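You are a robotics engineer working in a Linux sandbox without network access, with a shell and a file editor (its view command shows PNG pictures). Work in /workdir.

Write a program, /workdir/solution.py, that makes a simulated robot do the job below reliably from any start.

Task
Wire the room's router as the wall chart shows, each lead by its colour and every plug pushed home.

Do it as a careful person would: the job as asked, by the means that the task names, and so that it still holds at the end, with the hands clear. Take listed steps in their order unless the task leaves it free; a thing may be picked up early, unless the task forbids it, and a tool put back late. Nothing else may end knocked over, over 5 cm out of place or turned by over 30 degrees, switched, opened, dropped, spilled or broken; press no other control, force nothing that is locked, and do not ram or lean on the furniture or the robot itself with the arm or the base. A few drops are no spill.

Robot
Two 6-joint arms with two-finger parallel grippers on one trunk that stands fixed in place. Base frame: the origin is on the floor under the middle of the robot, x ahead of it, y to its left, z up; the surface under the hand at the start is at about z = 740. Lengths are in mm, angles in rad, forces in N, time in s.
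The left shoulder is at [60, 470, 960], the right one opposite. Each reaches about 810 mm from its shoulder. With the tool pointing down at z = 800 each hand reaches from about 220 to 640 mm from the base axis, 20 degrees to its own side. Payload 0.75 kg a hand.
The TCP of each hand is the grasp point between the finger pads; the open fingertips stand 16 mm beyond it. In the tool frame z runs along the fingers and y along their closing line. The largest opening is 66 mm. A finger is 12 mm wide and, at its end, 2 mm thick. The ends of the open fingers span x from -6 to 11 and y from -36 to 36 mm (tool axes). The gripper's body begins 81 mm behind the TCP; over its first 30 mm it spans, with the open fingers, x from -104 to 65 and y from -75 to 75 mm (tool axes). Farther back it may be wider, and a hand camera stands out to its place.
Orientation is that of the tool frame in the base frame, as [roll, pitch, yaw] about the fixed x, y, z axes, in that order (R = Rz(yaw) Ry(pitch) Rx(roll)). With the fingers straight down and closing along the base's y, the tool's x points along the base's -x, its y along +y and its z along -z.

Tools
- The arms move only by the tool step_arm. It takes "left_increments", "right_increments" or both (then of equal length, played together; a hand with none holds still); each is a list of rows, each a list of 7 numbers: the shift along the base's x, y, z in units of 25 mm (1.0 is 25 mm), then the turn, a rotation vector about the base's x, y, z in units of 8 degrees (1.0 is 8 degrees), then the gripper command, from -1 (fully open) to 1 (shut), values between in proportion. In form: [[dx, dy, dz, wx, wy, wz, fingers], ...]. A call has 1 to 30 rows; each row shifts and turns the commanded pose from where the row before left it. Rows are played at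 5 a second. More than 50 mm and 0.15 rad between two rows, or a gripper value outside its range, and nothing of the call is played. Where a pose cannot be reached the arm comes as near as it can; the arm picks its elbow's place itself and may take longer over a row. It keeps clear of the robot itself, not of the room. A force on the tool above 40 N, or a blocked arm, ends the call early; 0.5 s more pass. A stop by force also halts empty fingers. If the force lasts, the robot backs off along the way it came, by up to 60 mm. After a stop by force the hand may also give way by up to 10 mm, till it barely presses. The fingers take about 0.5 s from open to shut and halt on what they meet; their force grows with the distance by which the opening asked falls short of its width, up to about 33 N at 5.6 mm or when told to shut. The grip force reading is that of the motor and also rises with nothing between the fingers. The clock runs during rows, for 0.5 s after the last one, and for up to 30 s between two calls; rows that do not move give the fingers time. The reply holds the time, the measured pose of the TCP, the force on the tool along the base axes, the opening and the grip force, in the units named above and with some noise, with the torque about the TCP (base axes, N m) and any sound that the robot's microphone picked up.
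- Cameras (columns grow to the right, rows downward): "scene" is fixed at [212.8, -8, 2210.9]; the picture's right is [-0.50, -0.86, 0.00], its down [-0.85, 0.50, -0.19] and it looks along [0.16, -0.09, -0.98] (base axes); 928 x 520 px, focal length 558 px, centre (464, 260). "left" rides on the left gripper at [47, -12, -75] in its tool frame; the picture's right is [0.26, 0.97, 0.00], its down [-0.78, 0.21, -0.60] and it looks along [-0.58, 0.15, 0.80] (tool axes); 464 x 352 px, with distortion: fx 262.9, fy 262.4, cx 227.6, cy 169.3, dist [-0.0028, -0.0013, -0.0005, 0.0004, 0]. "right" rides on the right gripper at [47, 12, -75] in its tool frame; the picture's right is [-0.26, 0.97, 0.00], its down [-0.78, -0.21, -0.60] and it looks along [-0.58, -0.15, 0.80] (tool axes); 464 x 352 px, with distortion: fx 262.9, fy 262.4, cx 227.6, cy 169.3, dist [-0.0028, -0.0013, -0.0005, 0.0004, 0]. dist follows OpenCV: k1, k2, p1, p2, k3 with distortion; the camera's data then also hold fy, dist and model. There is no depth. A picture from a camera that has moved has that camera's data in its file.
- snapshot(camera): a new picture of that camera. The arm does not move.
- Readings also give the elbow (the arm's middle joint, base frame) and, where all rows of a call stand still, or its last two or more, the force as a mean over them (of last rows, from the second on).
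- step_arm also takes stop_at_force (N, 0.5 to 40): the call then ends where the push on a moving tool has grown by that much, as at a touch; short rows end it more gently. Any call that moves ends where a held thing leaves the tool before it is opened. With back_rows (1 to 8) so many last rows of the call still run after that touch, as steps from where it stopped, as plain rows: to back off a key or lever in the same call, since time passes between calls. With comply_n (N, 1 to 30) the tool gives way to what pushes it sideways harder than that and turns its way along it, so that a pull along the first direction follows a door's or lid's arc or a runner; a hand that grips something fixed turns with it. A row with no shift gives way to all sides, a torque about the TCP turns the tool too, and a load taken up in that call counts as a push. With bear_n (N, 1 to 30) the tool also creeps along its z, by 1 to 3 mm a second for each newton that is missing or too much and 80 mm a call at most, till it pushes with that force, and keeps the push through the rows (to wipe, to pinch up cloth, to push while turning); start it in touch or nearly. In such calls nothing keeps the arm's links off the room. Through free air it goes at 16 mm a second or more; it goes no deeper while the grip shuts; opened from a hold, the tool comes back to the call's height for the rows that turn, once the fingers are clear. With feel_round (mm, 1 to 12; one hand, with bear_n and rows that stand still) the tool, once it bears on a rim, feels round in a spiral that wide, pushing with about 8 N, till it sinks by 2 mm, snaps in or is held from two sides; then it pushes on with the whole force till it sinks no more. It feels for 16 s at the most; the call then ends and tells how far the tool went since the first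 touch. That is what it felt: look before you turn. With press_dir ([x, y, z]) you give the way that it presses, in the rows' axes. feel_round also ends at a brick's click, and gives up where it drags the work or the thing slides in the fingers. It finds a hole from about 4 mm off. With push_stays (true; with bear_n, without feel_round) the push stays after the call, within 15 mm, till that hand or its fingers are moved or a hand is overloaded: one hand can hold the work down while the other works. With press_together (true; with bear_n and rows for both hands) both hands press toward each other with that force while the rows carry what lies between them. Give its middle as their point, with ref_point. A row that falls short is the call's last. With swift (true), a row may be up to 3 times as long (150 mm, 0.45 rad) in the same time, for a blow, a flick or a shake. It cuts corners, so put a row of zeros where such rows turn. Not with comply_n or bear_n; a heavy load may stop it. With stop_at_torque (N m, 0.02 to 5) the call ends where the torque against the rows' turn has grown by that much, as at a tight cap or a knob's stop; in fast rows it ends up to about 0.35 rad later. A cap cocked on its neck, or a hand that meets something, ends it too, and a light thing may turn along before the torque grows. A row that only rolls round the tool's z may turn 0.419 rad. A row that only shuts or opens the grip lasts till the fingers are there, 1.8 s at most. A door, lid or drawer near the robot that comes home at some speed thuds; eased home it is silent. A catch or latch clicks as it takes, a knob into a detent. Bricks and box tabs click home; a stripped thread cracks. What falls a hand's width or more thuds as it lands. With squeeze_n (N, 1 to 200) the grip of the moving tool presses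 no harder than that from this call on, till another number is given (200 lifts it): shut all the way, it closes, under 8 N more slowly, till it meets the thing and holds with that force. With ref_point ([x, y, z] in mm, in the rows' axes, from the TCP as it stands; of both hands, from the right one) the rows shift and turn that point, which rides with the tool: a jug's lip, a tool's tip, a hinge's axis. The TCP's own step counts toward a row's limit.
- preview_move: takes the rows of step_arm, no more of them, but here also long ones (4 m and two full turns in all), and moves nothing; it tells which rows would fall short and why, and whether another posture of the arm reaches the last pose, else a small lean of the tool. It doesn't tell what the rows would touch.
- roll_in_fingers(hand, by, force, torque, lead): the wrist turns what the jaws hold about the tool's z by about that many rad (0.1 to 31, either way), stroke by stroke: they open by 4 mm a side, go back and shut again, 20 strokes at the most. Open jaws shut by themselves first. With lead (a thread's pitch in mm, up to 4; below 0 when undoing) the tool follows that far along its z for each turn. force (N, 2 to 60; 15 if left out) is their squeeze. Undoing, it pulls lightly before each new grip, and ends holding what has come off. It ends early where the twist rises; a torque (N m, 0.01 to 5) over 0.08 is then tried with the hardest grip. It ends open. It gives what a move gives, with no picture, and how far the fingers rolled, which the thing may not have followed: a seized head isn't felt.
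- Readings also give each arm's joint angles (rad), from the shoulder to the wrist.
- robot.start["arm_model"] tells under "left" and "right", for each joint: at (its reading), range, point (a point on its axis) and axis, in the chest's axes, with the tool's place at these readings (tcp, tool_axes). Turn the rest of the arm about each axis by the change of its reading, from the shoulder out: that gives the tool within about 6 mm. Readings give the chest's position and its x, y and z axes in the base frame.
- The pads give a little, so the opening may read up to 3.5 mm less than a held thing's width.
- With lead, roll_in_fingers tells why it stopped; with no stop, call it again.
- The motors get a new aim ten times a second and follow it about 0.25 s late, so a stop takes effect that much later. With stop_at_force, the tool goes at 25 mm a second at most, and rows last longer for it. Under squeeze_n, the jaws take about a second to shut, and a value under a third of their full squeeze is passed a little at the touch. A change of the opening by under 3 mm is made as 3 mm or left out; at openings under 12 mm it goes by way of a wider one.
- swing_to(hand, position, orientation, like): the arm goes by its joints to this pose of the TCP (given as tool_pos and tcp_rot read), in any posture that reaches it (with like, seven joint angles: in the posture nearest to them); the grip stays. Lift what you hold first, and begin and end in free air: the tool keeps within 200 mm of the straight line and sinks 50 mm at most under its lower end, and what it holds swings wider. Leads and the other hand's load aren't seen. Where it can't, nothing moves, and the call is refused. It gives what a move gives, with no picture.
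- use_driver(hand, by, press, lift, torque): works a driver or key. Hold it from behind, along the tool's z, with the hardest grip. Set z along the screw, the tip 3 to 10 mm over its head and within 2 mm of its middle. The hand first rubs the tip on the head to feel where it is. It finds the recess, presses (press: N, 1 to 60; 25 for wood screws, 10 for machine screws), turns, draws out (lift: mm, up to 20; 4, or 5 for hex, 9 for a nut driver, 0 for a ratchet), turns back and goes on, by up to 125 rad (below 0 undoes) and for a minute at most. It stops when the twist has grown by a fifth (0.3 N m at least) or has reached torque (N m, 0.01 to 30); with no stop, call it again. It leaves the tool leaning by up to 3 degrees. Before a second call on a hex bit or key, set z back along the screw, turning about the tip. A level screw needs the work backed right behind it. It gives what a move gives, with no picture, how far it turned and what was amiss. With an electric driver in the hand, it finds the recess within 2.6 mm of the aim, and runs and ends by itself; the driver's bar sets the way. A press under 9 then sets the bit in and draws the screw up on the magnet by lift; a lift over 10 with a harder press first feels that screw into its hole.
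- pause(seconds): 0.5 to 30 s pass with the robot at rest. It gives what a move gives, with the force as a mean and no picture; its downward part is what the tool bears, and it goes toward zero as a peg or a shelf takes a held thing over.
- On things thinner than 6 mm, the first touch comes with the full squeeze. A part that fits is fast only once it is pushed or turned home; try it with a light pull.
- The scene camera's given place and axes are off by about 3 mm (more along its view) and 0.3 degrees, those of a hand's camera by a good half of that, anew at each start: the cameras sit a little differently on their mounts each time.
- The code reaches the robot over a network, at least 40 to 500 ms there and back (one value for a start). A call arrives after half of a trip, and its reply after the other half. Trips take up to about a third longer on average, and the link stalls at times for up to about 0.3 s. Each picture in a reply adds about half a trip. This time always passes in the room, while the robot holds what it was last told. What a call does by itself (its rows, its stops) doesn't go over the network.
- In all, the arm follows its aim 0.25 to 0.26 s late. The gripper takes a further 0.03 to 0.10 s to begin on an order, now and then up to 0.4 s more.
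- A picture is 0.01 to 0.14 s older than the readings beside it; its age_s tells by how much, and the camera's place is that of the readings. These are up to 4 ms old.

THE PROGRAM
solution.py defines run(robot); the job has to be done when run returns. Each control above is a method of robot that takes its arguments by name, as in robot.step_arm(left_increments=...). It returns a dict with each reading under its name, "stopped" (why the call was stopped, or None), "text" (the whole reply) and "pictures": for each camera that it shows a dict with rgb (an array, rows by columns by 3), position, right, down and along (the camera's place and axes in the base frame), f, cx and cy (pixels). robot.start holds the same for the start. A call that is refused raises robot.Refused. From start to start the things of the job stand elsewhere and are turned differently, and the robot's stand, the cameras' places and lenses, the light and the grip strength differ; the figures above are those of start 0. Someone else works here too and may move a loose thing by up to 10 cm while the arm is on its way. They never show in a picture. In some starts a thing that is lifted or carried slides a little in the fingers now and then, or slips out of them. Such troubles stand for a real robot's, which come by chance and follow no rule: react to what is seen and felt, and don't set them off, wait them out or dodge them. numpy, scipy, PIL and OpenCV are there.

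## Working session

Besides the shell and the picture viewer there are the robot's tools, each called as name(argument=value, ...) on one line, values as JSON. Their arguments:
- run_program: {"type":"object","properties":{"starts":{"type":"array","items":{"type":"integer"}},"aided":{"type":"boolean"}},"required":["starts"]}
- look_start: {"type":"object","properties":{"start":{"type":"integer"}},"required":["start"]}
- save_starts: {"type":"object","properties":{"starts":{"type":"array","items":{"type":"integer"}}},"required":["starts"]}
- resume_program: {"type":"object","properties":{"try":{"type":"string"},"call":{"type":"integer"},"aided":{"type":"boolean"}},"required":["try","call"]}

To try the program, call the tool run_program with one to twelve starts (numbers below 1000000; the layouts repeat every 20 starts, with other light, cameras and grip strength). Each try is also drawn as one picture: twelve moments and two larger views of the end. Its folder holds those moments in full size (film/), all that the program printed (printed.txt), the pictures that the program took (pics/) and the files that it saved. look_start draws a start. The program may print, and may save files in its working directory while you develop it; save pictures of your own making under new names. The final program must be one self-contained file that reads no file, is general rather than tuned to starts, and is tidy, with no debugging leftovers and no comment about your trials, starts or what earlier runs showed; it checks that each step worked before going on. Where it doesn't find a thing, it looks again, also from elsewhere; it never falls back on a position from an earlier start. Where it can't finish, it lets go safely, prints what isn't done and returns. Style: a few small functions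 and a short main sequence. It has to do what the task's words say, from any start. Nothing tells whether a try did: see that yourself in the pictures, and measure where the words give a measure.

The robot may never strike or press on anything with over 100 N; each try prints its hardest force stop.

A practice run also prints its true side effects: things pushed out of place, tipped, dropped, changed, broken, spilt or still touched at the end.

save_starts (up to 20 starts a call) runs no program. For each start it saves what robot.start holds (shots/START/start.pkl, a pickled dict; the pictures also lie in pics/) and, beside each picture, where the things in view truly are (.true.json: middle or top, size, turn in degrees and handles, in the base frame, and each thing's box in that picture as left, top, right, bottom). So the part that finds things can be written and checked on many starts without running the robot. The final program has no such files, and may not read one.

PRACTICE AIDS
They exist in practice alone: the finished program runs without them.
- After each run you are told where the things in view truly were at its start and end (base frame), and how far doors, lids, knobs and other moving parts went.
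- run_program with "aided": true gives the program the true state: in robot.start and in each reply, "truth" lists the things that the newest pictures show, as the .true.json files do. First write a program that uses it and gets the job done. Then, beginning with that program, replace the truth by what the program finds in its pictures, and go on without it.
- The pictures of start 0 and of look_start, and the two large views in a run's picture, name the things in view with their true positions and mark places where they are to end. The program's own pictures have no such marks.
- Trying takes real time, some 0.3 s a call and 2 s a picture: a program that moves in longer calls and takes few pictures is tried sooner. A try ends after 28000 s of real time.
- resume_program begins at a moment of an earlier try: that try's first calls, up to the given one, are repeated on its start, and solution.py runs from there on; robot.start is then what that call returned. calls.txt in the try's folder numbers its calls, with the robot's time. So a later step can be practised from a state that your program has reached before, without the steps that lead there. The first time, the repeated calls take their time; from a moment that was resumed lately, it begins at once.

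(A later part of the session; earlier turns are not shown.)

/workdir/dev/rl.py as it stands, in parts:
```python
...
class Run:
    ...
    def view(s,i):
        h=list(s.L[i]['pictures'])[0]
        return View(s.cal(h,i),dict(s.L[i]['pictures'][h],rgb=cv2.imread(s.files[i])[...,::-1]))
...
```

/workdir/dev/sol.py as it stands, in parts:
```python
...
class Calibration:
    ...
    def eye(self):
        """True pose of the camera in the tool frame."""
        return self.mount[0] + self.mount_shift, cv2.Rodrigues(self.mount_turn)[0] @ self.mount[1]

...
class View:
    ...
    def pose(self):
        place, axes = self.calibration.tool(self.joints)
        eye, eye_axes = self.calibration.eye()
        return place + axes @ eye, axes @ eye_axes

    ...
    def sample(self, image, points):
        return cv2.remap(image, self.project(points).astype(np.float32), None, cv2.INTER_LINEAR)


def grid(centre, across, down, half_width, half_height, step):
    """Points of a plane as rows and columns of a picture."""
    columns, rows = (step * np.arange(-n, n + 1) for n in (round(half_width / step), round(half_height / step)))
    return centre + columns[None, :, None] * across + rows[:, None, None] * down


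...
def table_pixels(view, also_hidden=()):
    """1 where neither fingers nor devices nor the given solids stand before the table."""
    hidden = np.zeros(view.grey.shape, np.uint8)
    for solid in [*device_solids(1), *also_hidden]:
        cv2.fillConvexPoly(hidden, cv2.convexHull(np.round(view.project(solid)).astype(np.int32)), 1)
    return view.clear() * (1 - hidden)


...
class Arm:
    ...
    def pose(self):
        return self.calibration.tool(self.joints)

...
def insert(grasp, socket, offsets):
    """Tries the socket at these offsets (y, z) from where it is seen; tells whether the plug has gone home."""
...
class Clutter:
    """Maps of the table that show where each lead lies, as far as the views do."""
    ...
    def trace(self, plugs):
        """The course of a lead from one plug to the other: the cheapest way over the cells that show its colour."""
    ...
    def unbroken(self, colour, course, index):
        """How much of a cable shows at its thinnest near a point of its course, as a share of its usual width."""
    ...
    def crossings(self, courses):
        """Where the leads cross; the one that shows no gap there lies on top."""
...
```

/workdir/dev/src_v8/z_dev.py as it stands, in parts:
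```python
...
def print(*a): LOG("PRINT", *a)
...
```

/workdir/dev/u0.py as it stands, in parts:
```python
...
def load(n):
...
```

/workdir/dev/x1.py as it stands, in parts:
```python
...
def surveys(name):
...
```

View /workdir/view/m.png

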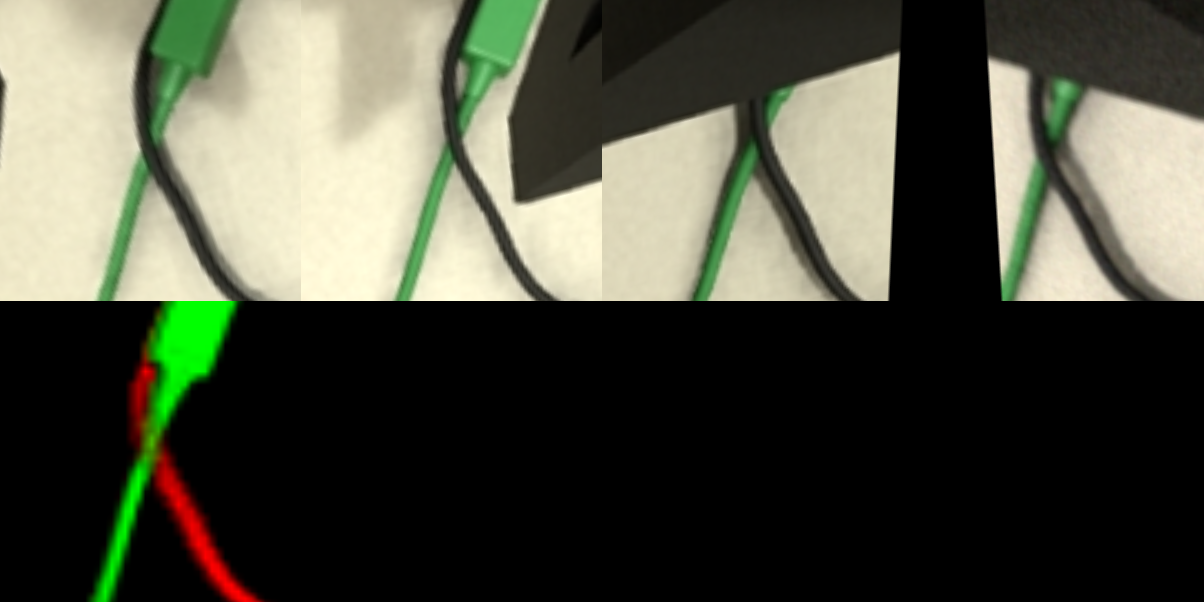

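```bash
cd /workdir && cat > dev/x2.py <<'E'
import sys; sys.path.insert(0,'dev')
from x1 import *
from multiprocessing import Pool
def work(name):
    out=[]
    try: S=surveys(name)
    except Exception as e: return out
    T=open(f'runs/{name}/log.txt').read()
    for _,n,R,idx,P in S:
        if re.search(rf'\[{n} \d+\] CROSS \[[^\]]*\] \[\]',T) or any(len(p)<2 for p in P.values()): continue
        vs=[R.view(i) for i in idx]; C=Clutter(vs,[]); K={c:C.trace(P[c]) for c in ('green','black','blue','yellow')}
        for c in C.crossings(K):
            p=K[c.upper][int(round(c.shares[0]*len(K[c.upper])))]
            ix={col:int(np.linalg.norm(K[col]-p,axis=1).argmin()) for col in (c.upper,c.lower)}
            out.append(dict(name=name,n=n,idx=idx,c=tuple(c),p=p,K={k:K[k] for k in ix},ix=ix,old={col:float(C.unbroken(col,K[col],ix[col])) for col in ix}))
    return out
if __name__=='__main__':
    names=[d[5:] for d in sorted(glob.glob('runs/0[12]*_start*')) if os.path.exists(d+'/log.txt') and d[5:8]>='018']
    with Pool(4) as p: X=sum(p.map(work,names,1),[])
    pickle.dump(X,open('dev/x2.pkl','wb')); print(len(X))
E
nproc; time python dev/x2.py
```

```text
2
129
real	0m49.243s
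user	1m31.062s
sys	0m2.693s
```

```bash
cd /workdir && cat > dev/x3.py <<'E'
import sys; sys.path.insert(0,'dev')
from rl import *
X=pickle.load(open('dev/x2.pkl','rb'))
def vivid(view,colour):
    r,g,b=(view.rgb/view.calibration.white).transpose(2,0,1)
    return np.maximum({'blue':b-np.maximum(r,g),'green':g-np.maximum(r,b),'yellow':np.minimum(r,g)-b}[colour],0).astype(np.float32)
def gaps(vs,colour,course,index):
    steps=np.clip(index+np.arange(-10,10.1,.25),0,len(course)-1)
    line,way=(np.array([np.interp(steps,np.arange(len(course)),c) for c in t.T]).T for t in (course,np.gradient(course,axis=0)))
    across=np.cross(Z,way); across/=np.linalg.norm(across,axis=1,keepdims=True)
    strip=line[:,None]+np.arange(-5,5.1,.5)[:,None]*across[:,None]
    out=[]
    for v in vs:
        if v.sample(table_pixels(v),strip)[20:-20].min()>.99:
            p=(v.sample(vivid(v,colour)*table_pixels(v),strip)).max(axis=1)
            rim=np.minimum(np.maximum.accumulate(p),np.maximum.accumulate(p[::-1])[::-1])
            out.append(((p+.01)/(rim+.01)).min())
    return out
runs={}; ims=[]
for k,x in enumerate(X):
    R=runs.get(x['name']) or runs.setdefault(x['name'],Run(x['name']))
    vs=[R.view(i) for i in x['idx']]
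    x['new']={c:([] if c=='black' else gaps(vs,c,x['K'][c],x['ix'][c])) for c in x['ix']}
    g=grid(x['p'],-Y,-X_ if 0 else -np.eye(3)[0],20,20,.3)
    v=max(vs,key=lambda v:v.sample(table_pixels(v),g).mean()*1000-np.linalg.norm(v.pose()[0]-x['p'])/10)
    im=v.sample(v.rgb,g); im=np.clip(im*225/np.percentile(im,90),0,255).astype(np.uint8); cv2.putText(im,str(k),(2,14),0,.5,(255,0,0),1); x['im']=im
    print(k,x['name'],x['n'],' | '.join(f"{c} {x['old'][c]:.2f} {np.median(x['new'][c]) if x['new'][c] else -1:.2f} ({len(x['new'][c])})" for c in x['ix']))
pickle.dump(X,open('dev/x3.pkl','wb'))
E
python dev/x3.py > dev/x3.txt; python - <<'E'
import pickle,numpy as np
X=pickle.load(open('/workdir/dev/x3.pkl','rb'))
U=[];L=[]
for k,x in enumerate(X):
    u,l=x['c'][:2]
    f=lambda c:(round(x['old'][c],2),round(float(np.median(x['new'][c])),2) if x['new'][c] else None,k,c[:2]+'/'+(l if c==u else u)[:3])
    if u!='black': U.append(f(u))
    if l!='black': L.append(f(l))
print('judged upper, lowest by new:',sorted(U,key=lambda t:-1 if t[1] is None else t[1])[:12])
print('judged upper, lowest by old:',sorted(U)[:12])
print('judged lower, highest by new:',sorted(L,key=lambda t:-2 if t[1] is None else -t[1])[:14])
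print('judged lower, highest by old:',sorted(L,reverse=True)[:12]); print(len(U),len(L))
E
```

```text
judged upper, lowest by new: [(0.61, 0.1, 116, 'gr/bla'), (0.78, 0.75, 54, 'bl/yel'), (0.72, 0.76, 29, 'bl/yel'), (0.77, 0.77, 51, 'bl/yel'), (0.76, 0.78, 26, 'bl/yel'), (0.85, 0.8, 39, 'ye/blu'), (0.7, 0.85, 55, 'bl/yel'), (0.62, 0.87, 21, 'gr/bla'), (0.72, 0.87, 82, 'bl/yel'), (0.91, 0.88, 30, 'bl/yel'), (0.65, 0.88, 41, 'bl/yel'), (0.68, 0.88, 61, 'bl/bla')]
judged upper, lowest by old: [(0.57, 0.9, 8, 'gr/bla'), (0.59, 0.89, 84, 'gr/bla'), (0.61, 0.1, 116, 'gr/bla'), (0.61, 0.91, 72, 'bl/yel'), (0.62, 0.87, 21, 'gr/bla'), (0.62, 0.89, 40, 'bl/yel'), (0.65, 0.88, 41, 'bl/yel'), (0.66, 0.91, 44, 'gr/bla'), (0.67, 0.88, 107, 'bl/yel'), (0.67, 0.91, 28, 'bl/yel'), (0.67, 0.92, 71, 'bl/yel'), (0.67, 0.93, 78, 'bl/yel')]
judged lower, highest by new: [(0.18, 0.2, 7, 'gr/bla'), (0.29, 0.16, 24, 'bl/bla'), (0.34, 0.16, 49, 'bl/bla'), (0.3, 0.15, 27, 'bl/bla'), (0.17, 0.14, 6, 'gr/bla'), (0.34, 0.14, 52, 'bl/bla'), (0.39, 0.13, 122, 'gr/bla'), (0.34, 0.12, 5, 'gr/bla'), (0.39, 0.12, 120, 'gr/bla'), (0.3, 0.11, 36, 'gr/bla'), (0.25, 0.1, 35, 'gr/bla'), (0.07, 0.1, 119, 'gr/bla'), (0.24, 0.09, 4, 'gr/bla'), (0.42, 0.09, 96, 'gr/bla')]
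judged lower, highest by old: [(0.44, 0.09, 117, 'gr/bla'), (0.42, 0.09, 96, 'gr/bla'), (0.39, 0.13, 122, 'gr/bla'), (0.39, 0.12, 120, 'gr/bla'), (0.36, 0.08, 75, 'gr/bla'), (0.34, 0.16, 49, 'bl/bla'), (0.34, 0.14, 52, 'bl/bla'), (0.34, 0.12, 5, 'gr/bla'), (0.34, 0.08, 115, 'gr/bla'), (0.32, 0.01, 10, 'ye/blu'), (0.31, 0.07, 113, 'gr/bla'), (0.3, 0.15, 27, 'bl/bla')]
101 106
```

```bash
cd /workdir; ls src dev; cat dev/x3.py; cat dev/build.sh dev/final.sh
```

```text
dev:
build.sh
c1.py
c2.py
cal.pkl
cal2.pkl
common.py
depth.py
exp1.py
f1.py
f2.py
f3.py
felt.py
film.py
final.sh
final_v1.py
fing.py
fing2.py
fing3.py
h1.py
held.py
k0.py
k1.py
k2.py
k3.py
last.py
lay.py
lg.sh
lib0.py
mont.py
obs.pkl
ok.py
p1_old.py
pics.py
raw.py
rl.py
s1.py
s2.py
s3.py
s4.py
scn.py
servo.py
servo2.py
servo3.py
sol.py
sol_old.py
src_v1
src_v2
src_v3
src_v4
src_v5
src_v6
src_v7
src_v8
t1.py
t2.py
t3.py
t4.py
t5.py
t6.py
t7.py
t8.py
top.npy
top.py
track.py
u0.py
u1.pkl
u1.py
v1.py
v2.py
v3.py
v4.py
v5.py
v6.py
v7.py
v8.py
x1.py
x2.pkl
x2.py
x3.pkl
x3.py
x3.txt

src:
p1.py
p2.py
p3.py
p5.py
p6.py
p7.py
z_dev.py
import sys; sys.path.insert(0,'dev')
from rl import *
X=pickle.load(open('dev/x2.pkl','rb'))
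def vivid(view,colour):
    r,g,b=(view.rgb/view.calibration.white).transpose(2,0,1)
    return np.maximum({'blue':b-np.maximum(r,g),'green':g-np.maximum(r,b),'yellow':np.minimum(r,g)-b}[colour],0).astype(np.float32)
def gaps(vs,colour,course,index):
    steps=np.clip(index+np.arange(-10,10.1,.25),0,len(course)-1)
    line,way=(np.array([np.interp(steps,np.arange(len(course)),c) for c in t.T]).T for t in (course,np.gradient(course,axis=0)))
    across=np.cross(Z,way); across/=np.linalg.norm(across,axis=1,keepdims=True)
    strip=line[:,None]+np.arange(-5,5.1,.5)[:,None]*across[:,None]
    out=[]
    for v in vs:
        if v.sample(table_pixels(v),strip)[20:-20].min()>.99:
            p=(v.sample(vivid(v,colour)*table_pixels(v),strip)).max(axis=1)
            rim=np.minimum(np.maximum.accumulate(p),np.maximum.accumulate(p[::-1])[::-1])
            out.append(((p+.01)/(rim+.01)).min())
    return out
runs={}; ims=[]
for k,x in enumerate(X):
    R=runs.get(x['name']) or runs.setdefault(x['name'],Run(x['name']))
    vs=[R.view(i) for i in x['idx']]
    x['new']={c:([] if c=='black' else gaps(vs,c,x['K'][c],x['ix'][c])) for c in x['ix']}
    g=grid(x['p'],-Y,-X_ if 0 else -np.eye(3)[0],20,20,.3)
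    v=max(vs,key=lambda v:v.sample(table_pixels(v),g).mean()*1000-np.linalg.norm(v.pose()[0]-x['p'])/10)
    im=v.sample(v.rgb,g); im=np.clip(im*225/np.percentile(im,90),0,255).astype(np.uint8); cv2.putText(im,str(k),(2,14),0,.5,(255,0,0),1); x['im']=im
    print(k,x['name'],x['n'],' | '.join(f"{c} {x['old'][c]:.2f} {np.median(x['new'][c]) if x['new'][c] else -1:.2f} ({len(x['new'][c])})" for c in x['ix']))
pickle.dump(X,open('dev/x3.pkl','wb'))
#!/bin/sh
cd /workdir; python - <<'P'
import glob
s='\n\n'.join(open(f).read() for f in sorted(glob.glob('src/p*.py')))
open('dev/sol.py','w').write(s+'\ndef LOG(*a,**k): pass\n')
open('solution.py','w').write(s+'\n\n'+open('src/z_dev.py').read())
P
python -c "import sys; sys.path.insert(0,'/workdir'); import solution"
#!/bin/sh
# the tidy build, without logging
cd /workdir; python - <<'Q'
import glob,re
s='\n\n'.join(open(f).read() for f in sorted(glob.glob('src/p*.py')))
s=re.sub(r'^ *LOG\(.*\n','',s,flags=re.M)
open('solution.py','w').write(s)
Q
python -c "import sys; sys.path.insert(0,'/workdir'); import solution"; wc -l solution.py; awk 'length>120{print FILENAME": "FNR" "length}' solution.py
```

```bash
cd /workdir; cat src/p6*.py
```

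```text
# ---------------------------------------------------------------- looking over the table

WALL = 255  # its x
TABLE = grid(np.array([-160, (TABLE_LEFT + TABLE_RIGHT) / 2, 3.0]), Y, X, (TABLE_LEFT - TABLE_RIGHT) / 2 + 40, 200, 2)


def home_of(colour, socket):
    return np.array([-shape_of(colour).half_length, socket.y, SOCKET_HEIGHT])


def rest(arm):
    """Lifts the hand out of the way, to its own side."""
    place = np.array([360, 360 * SIDE[arm.hand], 960]) - arm.calibration.origin
    if np.linalg.norm(arm.pose()[0] - place) > 30:
        arm.move(place, tool_axes(0, 5), pace=40, within=20)


def find_bearings(arm):
    """Looks at the devices from several places until the arm knows where it stands."""
    views = []
    for y, height in ((200, 1000), (60, 1000), (20, 940), (330, 980), (130, 920)):
        arm.move(np.array([400, y * SIDE[arm.hand], height]) - arm.calibration.origin, tool_axes(0, 30), pace=40)
        views.append(arm.picture())
        if len(views) > 1 and sight_fingertips(views) and any(find_row(view) for view in views[::-1]):
            break
    else:
        return False
    for view in views:
        sight_labels(view)
    for wanted, tilt in ((80, 25), (300, 12)):
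        socket = min(SOCKETS, key=lambda s: abs(s.y + arm.calibration.origin[1] - wanted * SIDE[arm.hand]))
        arm.move(np.array([-90, socket.y, 85]), tool_axes(0, tilt), pace=40)
        arm.look()
    return True


def chart_colours(view):
    """The colours of the lines that run down from the chart's eight sockets, from left to right, if all show."""
    wall = grid(np.array([WALL, 0, 270]), -Y, -Z, 330, 150, 1)
    ink = -np.log(view.sample(view.rgb, wall).min(axis=2) + 8)
    lines = cv2.erode(cv2.morphologyEx(ink, cv2.MORPH_TOPHAT, np.ones((1, 17))), np.ones((15, 1)))
    tints = {colour: cv2.blur(view.sample(tint, wall), (3, 15)) for colour, tint in colour_maps(view).items()}
    tints["black"][:] = 0.2
    votes = Counter()
    for row, line in enumerate(lines * view.sample(view.clear(), wall)):
        columns, _ = find_peaks(line, 0.35, distance=12)
        colours = [max(COLOURS, key=lambda c: tints[c][row, column]) for column in columns]
        runs = [tuple(colours[first:first + len(SOCKETS)]) for first in range(len(colours))]
        votes.update(run for run in runs if sorted(run) == sorted(2 * COLOURS) and run[0] != "black" != run[-1])
    LOG("chart", votes.most_common(3))
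    return next((colours for colours, count in votes.most_common(1) if count > 12), None)


def read_chart(place):
    """For each colour the two sockets that the wall chart joins; it shows the sockets in the order of the row."""
    for x, y, height, tilt in ((-170, 0, 250, 35), (-200, 40, 280, 35), (-200, -40, 280, 35), (-130, 0, 230, 45)):
        arm = place.use(place.side_of(y))
        arm.move(np.array([x, y, height]), tool_axes(-8 * SIDE[arm.hand], tilt), pace=40, within=20)
        colours = chart_colours(arm.look())
        if colours:
            return {colour: [s for s, c in zip(SOCKETS, colours) if c == colour] for colour in COLOURS}
    return {}


class Workplace:
    """The two arms, of which one works at a time, and what is known to be plugged in."""

    def __init__(self, robot):
        self.arms = {hand: Arm(robot, hand) for hand in SIDE}
        self.wiring = {}  # colour: its two sockets, the left one first
        self.order = ()  # see order_of_work
        self.plugged = {}  # socket: the colour of the plug that was put to it
        self.latched = set()  # the sockets whose plugs were heard or felt to go home
        self.checked = set()  # the sockets whose plugs were then found to be home
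        self.picks = 0
        self.last_seen = {colour: [] for colour in COLOURS}  # the y of each loose plug
        self.missed = []  # the sightings of plugs that could not be taken

    def use(self, arm):
        for other in self.arms.values():
            if other is not arm:
                rest(other)
        return arm

    def side_of(self, y):
        """The arm on whose side of the robot this y lies."""
        return self.arms["left" if y + self.arms["left"].calibration.origin[1] > 0 else "right"]

    def misses(self, plug):
        """How often a plug was reached for in vain at this place."""
        return sum(same(other, plug) for other in self.missed)

    def belief(self, plug):
        """The score of a sighting, less some if it points away from the devices or could not be taken."""
        return plug.score - 0.06 * (self.misses(plug) + (abs(plug.heading) > 100))

    def holds(self, plug):
        """Where to take a plug, by choice and at need: by its body, but by its cable after every two misses."""
        return (BY_CABLE, BY_BODY) if self.misses(plug) % 3 == 2 else (BY_BODY, BY_CABLE)

    def hidden(self):
        """The bodies of the plugs that are home."""
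        return [home_of(colour, socket) + box((-26, -11, -10), (16, 11, 10)) for socket, colour in self.plugged.items()]

    def survey(self, low, high, tilt=0, beside=()):
        """Views of the table from y = low to high, except from where the given ones were taken."""
        low, high = max(low - 10, TABLE_RIGHT + 40), min(high + 10, TABLE_LEFT - 40)
        stops = np.linspace(low, high, 1 + int(np.ceil((high - low) / 125)))
        stops = [y for y in stops if all(abs(view.pose()[0][1] - y) > 55 for view in beside)]
        views = []
        for arm in sorted(self.arms.values(), key=lambda a: SIDE[a.hand] * a.pose()[0][1]):
            own = [y for y in stops if self.side_of(y) is arm]
            for y in sorted(own, key=lambda y: SIDE[arm.hand] * y):
                self.use(arm).move(np.array([-175 + 4 * tilt, y, 200]), tool_axes(0, tilt), pace=45, within=20)
                views.append(arm.look())
        return views


# sense: 1 if the upper lead passes to the lower one's left; shares: how far along each of the two the crossing lies
Crossing = namedtuple("Crossing", "upper lower sense shares")


def on_table(image, points):
    """The values of a map of the table at these points."""
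    return cv2.remap(image, ((points - TABLE[0, 0])[..., 1::-1] / 2).astype(np.float32), None, cv2.INTER_LINEAR)


class Clutter:
    """Maps of the table that show where each lead lies, as far as the views do."""

    def __init__(self, views, hidden):
        total, seen = {colour: 0 for colour in COLOURS}, 0
        for view in views:
            visible = view.sample(table_pixels(view, hidden), TABLE)
            seen = seen + visible
            for colour, tint in colour_maps(view).items():
                tint = view.sample(tint, TABLE)
                if colour == "black":
                    narrow = cv2.morphologyEx(tint * visible, cv2.MORPH_TOPHAT, np.ones((11, 11)))
                    tint = np.clip(narrow * 3 - 1.2, 0, 1)
                total[colour] = total[colour] + tint * visible
        self.maps = {colour: total[colour] / np.maximum(seen, 0.5) for colour in COLOURS}
        self.maps["black"] *= 1 - cv2.dilate(np.max([self.maps[c] for c in COLOURS if c != "black"], axis=0), None)
        self.unseen = (seen < 0.5).astype(np.float32)

    def share(self, but, place, heading, half_length, half_width):
        """The share of a rectangle that leads of other colours cover; what was not seen counts a little."""
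        along, across, _ = turn(2, np.radians(heading)).T
        points = grid(place, across, along, half_width, half_length, 2)
        taken = [on_table(self.maps[colour], points) for colour in COLOURS if colour != but]
        return float(np.max(taken + [0.1 * on_table(self.unseen, points)], axis=0).mean())

    def trace(self, plugs):
        """The course of a lead from one plug to the other: the cheapest way over the cells that show its colour."""
        unknown = np.maximum(self.unseen, TABLE[..., 0] < TABLE_FRONT - 15)
        toll = 1 / (0.002 + np.clip(self.maps[plugs[0].colour], 0.12 * unknown, 0.6) ** 2).ravel()
        cells, width = TABLE.reshape(-1, 3), TABLE.shape[1]
        here = np.arange(len(cells) - width - 1).repeat(4)
        there = here + np.resize([1, width - 1, width, width + 1], len(here))
        tolls = (toll[here] + toll[there]) * np.linalg.norm(cells[here] - cells[there], axis=1)
        first, last = (np.linalg.norm(cells - plug.place, axis=1).argmin() for plug in plugs)
        graph = coo_matrix((tolls, (here, there)), (len(cells), len(cells))).tocsr()
        onward = csgraph.dijkstra(graph, directed=False, indices=last, return_predecessors=True)[1]
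        course = [first]
        while course[-1] != last:
            course.append(onward[course[-1]])
        return gaussian_filter1d(cells[course], 3, axis=0, mode="nearest")

    def unbroken(self, colour, course, index):
        """How much of a cable shows at its thinnest near a point of its course, as a share of its usual width."""
        if colour == "black":
            return 0.47  # other cables are dark as well, so only their gaps tell
        near = np.s_[max(index - 9, 0):index + 10]
        across = np.cross(Z, np.gradient(course, axis=0))[near]
        strip = course[near, None] + np.arange(-3, 3.1, 0.5)[:, None] * across[:, None]
        widths = on_table(self.maps[colour], strip).sum(axis=1)
        return widths.min() / max(np.median(widths), 1)

    def crossings(self, courses):
        """Where the leads cross; the one that shows no gap there lies on top."""
        found = []
        for pair in combinations(courses, 2):
            a, b = (courses[colour] for colour in pair)
            beside_a = np.cross(np.diff(a, axis=0)[:, None], b - a[:-1, None])[..., 2] > 0
            beside_b = np.cross(np.diff(b, axis=0), a[:, None] - b[:-1])[..., 2] > 0
            for i, j in np.argwhere(np.diff(beside_a, axis=1) & np.diff(beside_b, axis=0)):
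                way = 1 if self.unbroken(pair[0], a, i) > self.unbroken(pair[1], b, j) else -1
                found.append(Crossing(*pair[::way], way if beside_a[i, j] else -way, (i / len(a), j / len(b))[::way]))
        return found
```

```bash
cd /workdir; cat src/p7*.py
```

```text
# ---------------------------------------------------------------- planning

End = namedtuple("End", "plug socket goal anchor side")  # goal: a y; anchor: the other plug's place; side: 1 if left

SPAN = 320  # so far apart the two plugs of a lead lie at ease
TILTS = (20, 25, 15, 30, 10, 35, 5, 40, 0, -10)
ANYWHERE = (TABLE_RIGHT + 45, TABLE_LEFT - 45)  # stretches of the table, from one y to another
FAR_LEFT, BESIDE_FAR_LEFT = (285, ANYWHERE[1]), (-10, 216)


def strain(end, spot):
    """How badly the lead would be stretched, bunched or crossed with this end at the spot; 100 is too much."""
    apart, aside = distance(spot, end.anchor), end.side * (spot[1] - end.anchor[1])
    return 1.6 * max(apart - SPAN, 0) + 10 * max(44 - apart, 0) + 4 * max(50 - aside, 0)


def grasps(arm, plug, clutter, alongs):
    """Ways to take the plug, those first whose fingers come down clear of other leads."""
    nose = turn(2, np.radians(plug.heading))[:, 0]
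    crowd = {a: clutter.share(plug.colour, plug.place + a * nose, plug.heading, 8, 18) for a in alongs}
    high = min(alongs) > -14 and clutter.share(plug.colour, plug.place, plug.heading, 18, 18) > 0.025
    ways = [Grasp(arm, plug, along, tilt, high)
            for along in sorted(alongs, key=lambda a: crowd[a] + 0.02 * alongs.index(a)) for tilt in TILTS]
    return [grasp for grasp in ways if grasp.can_take()]


def plan_insertion(place, ends, clutter):
    """A grasp that takes a loose plug straight to its socket, and that end of the lead."""
    for end in ends:
        home = home_of(end.plug.colour, end.socket)
        if end.goal == end.socket.y and strain(end, home) == 0 and place.holds(end.plug)[0] == BY_BODY:
            for grasp in grasps(place.side_of(end.goal), end.plug, clutter, BY_BODY):
                if all(grasp.renewed().can_hold_at(home + offset) for offset in (3 * X, -45 * X, 50 * Z - 45 * X)):
                    return grasp, end
    return None


def plan_carry(place, ends, clutter):
    """The grasp, free spot and heading that bring one plug nearest to its goal without straining the lead."""
    def cost(end, spot):
        arm = place.side_of(end.goal)
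        beyond = SIDE[arm.hand] * (spot[1] + arm.calibration.origin[1]) < 5 + 0.4 * (spot[0] + 150)
        return abs(spot[1] - end.goal) + 0.2 * abs(spot[0] + 90) + 150 * (beyond and abs(spot[1] - end.goal) > 40)

    spots = grid(np.array([-110, sum(ANYWHERE) / 2, LYING_HEIGHT]), Y, X, np.ptp(ANYWHERE) / 2, 50, 10).reshape(-1, 3)
    options = []
    for end in ends:
        now = cost(end, end.plug.place) + 60 * (strain(end, end.goal * Y) == 0)
        for spot in spots:
            heading = np.clip(0.15 * (spot[1] - end.plug.place[1]), -30, 30)
            if strain(end, spot) < 100:
                gain = now - cost(end, spot)
                crowd = clutter.share(end.plug.colour, spot, heading, 30, 22)
                options.append((1800 * crowd + strain(end, spot) - gain + 300 * (gain < 20), end, spot, heading))
    able = {}
    for end, arm in product(ends, place.arms.values()):
        by_choice, at_need = (grasps(arm, end.plug, clutter, alongs) for alongs in place.holds(end.plug))
        able[end.side, arm] = by_choice or at_need
    for _, end, spot, heading in sorted(options, key=lambda option: option[0]):
        for arm in sorted(place.arms.values(), key=lambda arm: arm is not place.side_of(spot[1])):
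            if SIDE[arm.hand] * (spot[1] + arm.calibration.origin[1]) > -110:
                for grasp in able[end.side, arm]:
                    if grasp.can_hold_at(spot, heading) and grasp.can_hold_at(spot + CARRY_HEIGHT * Z, heading):
                        return grasp, spot, heading
    raise Setback(f"the {ends[0].plug.colour} lead lies out of reach")


def bare_spot(grasp, end, clutter):
    """The freest spot before a socket where the held plug can be set down, and the heading that its cable favours."""
    heading = end.side * np.clip(0.25 * (abs(end.goal - end.anchor[1]) - 140), 0, 30)
    spots = grid(np.array([-85, end.goal, LYING_HEIGHT]), Y, X, 30, 40, 10).reshape(-1, 3)
    spots = [spot for spot in spots if grasp.can_hold_at(spot, heading)] or [spots[len(spots) // 2]]
    return min(spots, key=lambda spot: distance(spot, [-60, end.goal, 0])
               + 1500 * clutter.share(grasp.colour, spot, heading, 30, 14)), heading


def locate(place, colour, count, views=()):
    """So many loose plugs of a lead, from left to right, and the views that it took to find them."""
    around = place.last_seen[colour]
    searches = ([(min(around), max(around), 0)] if around else []) + [(*ANYWHERE, tilt) for tilt in (0, -15, 8)]
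    plugs, new, views = [], views, list(views)
    while True:
        plugs = distinct(plugs + [plug for view in new for plug in find_plugs(view, [colour], place.hidden())])
        LOG("seen", colour, len(new), [(p.place[:2].round(), p.heading, round(p.score, 2)) for p in plugs])
        if not searches or len(plugs) >= count and plugs[count - 1].score > 0.68:
            break
        new = place.survey(*searches.pop(0))
        views += new
    if len(plugs) < count:
        raise Setback(f"a {colour} plug is not to be seen")
    plugs = sorted(sorted(plugs, key=place.belief)[-count:], key=lambda plug: -plug.place[1])
    place.last_seen[colour] = [plug.place[1] for plug in plugs]
    return plugs, views


def plan_parting(order, plugs, clutter):
    """The end to be moved if a lead holds down one that comes before it in the order of work."""
    courses = {colour: clutter.trace(plugs[colour]) for colour in order}
    crossings = clutter.crossings(courses)
    LOG("CROSS", [round(np.linalg.norm(np.diff(k, axis=0), axis=1).sum()) for k in courses.values()], [(*c[:3], np.round(c.shares, 2).tolist()) for c in crossings])
    for later, earlier in combinations(order[::-1], 2):
        between = [crossing for crossing in crossings if {crossing.upper, crossing.lower} == {later, earlier}]
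        gap = min(np.linalg.norm(courses[later] - plug.place, axis=1).min() for plug in plugs[earlier])
        if not (sum(crossing.sense for crossing in between if crossing.upper == later) if between else gap < 14):
            continue
        if sum(crossing.sense for crossing in between if crossing.upper == earlier):
            # They are hooked: the plug of the one that is on top where they first cross jumps over the other.
            first = min(between, key=lambda crossing: sum(min(share, 1 - share) for share in crossing.shares))
            own, other = (round(share) for share in first.shares)
            colour, way = first.upper, -first.sense * (-1) ** (own + other)
            beyond = way * plugs[first.lower][other].place[1] + 60
        else:
            # The upper one steps aside, its far plug first if the near one needs the room.
            colour, way = later, 1 if courses[later][:, 1].mean() > courses[earlier][:, 1].mean() else -1
            own = int(way > 0)
            beyond = max((way * courses[earlier][:, 1]).max() + 50, way * plugs[colour][own].place[1] + 50)
            if way * plugs[colour][1 - own].place[1] < min(beyond + 55, 360):
                own, beyond = 1 - own, beyond + 90
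        plug = plugs[colour][own]
        goal = np.clip(way * max(beyond, way * plug.place[1] + 50), *ANYWHERE)
        return End(plug, None, goal, plugs[colour][1 - own].place, 1 - 2 * own)
    return None


def loose_ends(place, colour, plugs, stretch):
    """The ends of a lead that are not yet plugged in or, if their socket is outside the stretch, laid within it."""
    sockets = place.wiring[colour]
    loose = dict(zip([socket for socket in sockets if socket not in place.plugged], plugs))
    ends = []
    for socket, other, side in zip(sockets, sockets[::-1], (1, -1)):
        if socket in loose:
            goal = float(np.clip(socket.y, stretch[0] + 35 * (1 + side), stretch[1] - 35 * (1 - side)))
            anchor = loose[other].place if other in loose else home_of(colour, other)
            ends.append(End(loose[socket], socket, goal, anchor, side))
    waiting = [end.goal != end.socket.y and stretch[0] - 35 < end.plug.place[1] < stretch[1] + 25 for end in ends]
    return [] if all(waiting) else ends


# ---------------------------------------------------------------- the job

def pick(place, grasp):
    """Looks at a plug once more from nearby and takes it."""
    arm, plug = place.use(grasp.arm), grasp.plug
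    LOG("PLAN", plug.colour, arm.hand, plug.place[:2], plug.heading, grasp.along, grasp.tilt, grasp.body)
    place.missed.append(plug)
    arm.move(*grasp.watch_pose())
    view = arm.look()
    maps = evidence(view, place.hidden())[plug.colour]
    near = fit_plug(view, plug.colour, maps, plug.place, plug.heading + np.arange(-12, 13, 1.5), 0.6, 12, 0.002)
    LOG("watch", near.place - plug.place, near.heading - plug.heading, round(near.score, 2), round(plug.score, 2))
    if near.score < 0.55 * plug.score:
        raise Setback(f"the {plug.colour} plug is no longer where it was")
    place.last_seen[plug.colour].remove(plug.place[1])
    clasp(grasp, near)
    place.missed = [other for other in place.missed if not same(other, plug)]
    place.picks += 1


def plug_in(place, grasp, end, clutter):
    """Puts a plug home. It tips in the grip when it is carried, so it is first settled before the socket."""
    socket, (spot, heading) = end.socket, bare_spot(grasp, end, clutter)
    pick(place, grasp)
    LOG("   -> ", socket, spot, round(heading))
    carry(grasp, spot, heading)
    for tries in (2, 4, len(SEARCH)):
        grasp = settle(grasp, spot, heading)
        place.plugged[socket] = grasp.colour
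        if insert(grasp, socket, SEARCH[:tries]):
            place.latched.add(socket)
            return let_go(grasp.arm)
    raise Setback(f"the {grasp.colour} plug does not find the {socket.word} socket of the {socket.device}")


def check_seat(place, socket):
    """Looks whether a plug is home. One that may not be is pushed again; one that is not there is struck off."""
    colour, arm = place.plugged[socket], place.use(place.side_of(socket.y))
    home = Plug(colour, home_of(colour, socket), 0, 1)
    ways = [Grasp(arm, home, -3, tilt) for tilt in sorted(TILTS, key=lambda tilt: abs(tilt - 14))]
    grasp = next((way for way in ways if way.can_take()), ways[0])
    arm.move(*grasp.watch_pose())
    view = arm.look()
    maps = colour_maps(view)[colour], view.clear()
    plug = fit_plug(view, colour, maps, home.place, np.arange(-18, 19, 3), 0.5, 14, 0.001)
    out, aside, _ = home.place - plug.place
    LOG("seat", socket.device, socket.word, grasp.tilt, plug.place - home.place, plug.heading, round(plug.score, 2))
    if socket in place.latched and plug.score > 0.38 and out < 2.5 and abs(aside) < 5 and abs(plug.heading) < 10:
        return place.checked.add(socket)
    del place.plugged[socket]
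    place.latched.discard(socket)
    if plug.score > 0.32:
        clasp(grasp, plug if plug.score > 0.6 else home)
        place.plugged[socket] = colour
        if push_home(grasp, home.place):
            place.latched.add(socket)
        elif arm.held(grasp.nose())[0] > grasp.shape.nose - 2.5:
            place.latched.add(socket)
            place.checked.add(socket)
        let_go(arm)


def shift(place, grasp, spot, heading):
    """Lays a plug down elsewhere."""
    pick(place, grasp)
    LOG("   -> ", spot, round(heading))
    place.last_seen[grasp.colour].append(spot[1])
    carry(grasp, spot, heading)
    come_down(grasp, spot, heading)
    let_go(grasp.arm)


def untangle(place, order):
    """Makes one move to free a lead from under another; tells whether there was one that needed it."""
    views, plugs = place.survey(*ANYWHERE, -15), {}
    for colour in order:
        plugs[colour], views = locate(place, colour, 2, views)
    clutter = Clutter(views, [])
    end = plan_parting(order, plugs, clutter)
    if end:
        LOG("PART", end)
        shift(place, *plan_carry(place, [end], clutter))
    return bool(end)


def advance(place, colour, stretch=ANYWHERE):
    """Walks a lead on by one plug, which goes in if its socket is within the stretch; tells whether it had to."""
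    for socket in place.wiring[colour]:
        if socket in place.plugged and socket not in place.checked:
            check_seat(place, socket)
            return True
    free = [socket for socket in place.wiring[colour] if socket not in place.plugged]
    if not free:
        return False
    plugs, views = locate(place, colour, len(free))
    ends = loose_ends(place, colour, plugs, stretch)
    if not ends:
        return False
    wanted = [np.clip(end.goal, end.anchor[1] - SPAN, end.anchor[1] + SPAN) for end in ends] + place.last_seen[colour]
    clutter = Clutter(views + place.survey(min(wanted), max(wanted), beside=views), place.hidden())
    insertion = plan_insertion(place, ends, clutter)
    if insertion:
        plug_in(place, *insertion, clutter)
    else:
        shift(place, *plan_carry(place, ends, clutter))
    return True


def free_hand(arm):
    """Lays down whatever the hand still holds, clear of the devices, and lifts the hand."""
    if arm.opening < OPEN:
        arm.relax()
        here, axes = arm.pose()
        if arm.opening == 0 and arm.width > 1:
            spot = np.array([min(here[0], -85), here[1], here[2]])
            arm.move(spot, axes, pace=10)
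            arm.move(np.r_[spot[:2], 7 - (axes @ PAD)[2]], axes, pace=8, within=5)
        let_go(arm)


def repeat(rounds, step, place, *details):
    """Repeats a step, also after setbacks, until it finds nothing more to do or the rounds are used up."""
    for left in range(rounds, -3, -1):
        try:
            for arm in place.arms.values():
                free_hand(arm)
            if left <= 0 or not step(place, *details):
                return
        except Setback as setback:
            print(setback)


def order_of_work(place):
    """The leads that must cross to the right, those of the left half and those of the right half; nearest first."""
    plugs = distinct([plug for view in place.survey(*ANYWHERE, -15) for plug in find_plugs(view, COLOURS)])
    way = {}
    for colour, sockets in place.wiring.items():
        lying = [plug.place[1] for plug in plugs if plug.colour == colour][:2]
        way[colour] = np.mean([socket.y for socket in sockets]) - np.mean(lying or [0])
    leads = sorted(place.wiring, key=lambda colour: abs(way[colour]))
    left = [colour for colour in leads if place.wiring[colour][0].y > 0]
    crossing = [colour for colour in leads if colour not in left and way[colour] < -200]
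    return crossing, left, [colour for colour in leads if colour not in left + crossing]


def get_ready(place):
    """Finds the arms' bearings, reads the chart and lays down the order of work; tells whether any is still amiss."""
    if all(arm.calibration.sightings or find_bearings(place.use(arm)) for arm in place.arms.values()):
        LOG("cal", [(a.calibration.origin, np.degrees(a.calibration.offsets)) for a in place.arms.values()])
        place.wiring = place.wiring or read_chart(place)
    if place.wiring:
        place.order = order_of_work(place)
    return not place.order


def wire(place):
    """Plugs in all leads, in an order in which none has to come out from under another."""
    crossing, left, right = place.order
    repeat(8, untangle, place, crossing + left + right)
    for colour in crossing:
        repeat(12, advance, place, colour, FAR_LEFT)
        repeat(4, untangle, place, crossing + left + right)
    for colour in left:
        LOG("WALK", colour)
        repeat(20, advance, place, colour, BESIDE_FAR_LEFT if crossing else ANYWHERE)
    for colour in right + crossing + left:
        LOG("WALK", colour)
        repeat(20, advance, place, colour)


def inspect(place):
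    """Checks all plugs anew and mends what is amiss; tells whether a lead was moved for that."""
    picks = place.picks
    place.checked.clear()
    for arm in place.arms.values():
        if any("pop" in sound for sound in arm.sounds):  # some plug was pulled, so each is pushed again
            place.latched.clear()
        arm.sounds.clear()
    for colour in place.wiring:
        repeat(12, advance, place, colour)
    return place.picks > picks


def stand_clear(place):
    for arm in place.arms.values():
        rest(arm)


def run(robot):
    place = Workplace(robot)
    repeat(3, get_ready, place)
    if place.order:
        wire(place)
        repeat(3, inspect, place)
    else:
        print("not done: nothing is wired, as the devices or the wall chart could not be made out")
    repeat(3, stand_clear, place)
    for colour, sockets in place.wiring.items():
        for socket in set(sockets) - place.checked:
            print(f"not done: the {colour} plug is not home in the {socket.word} socket of the {socket.device}")
```

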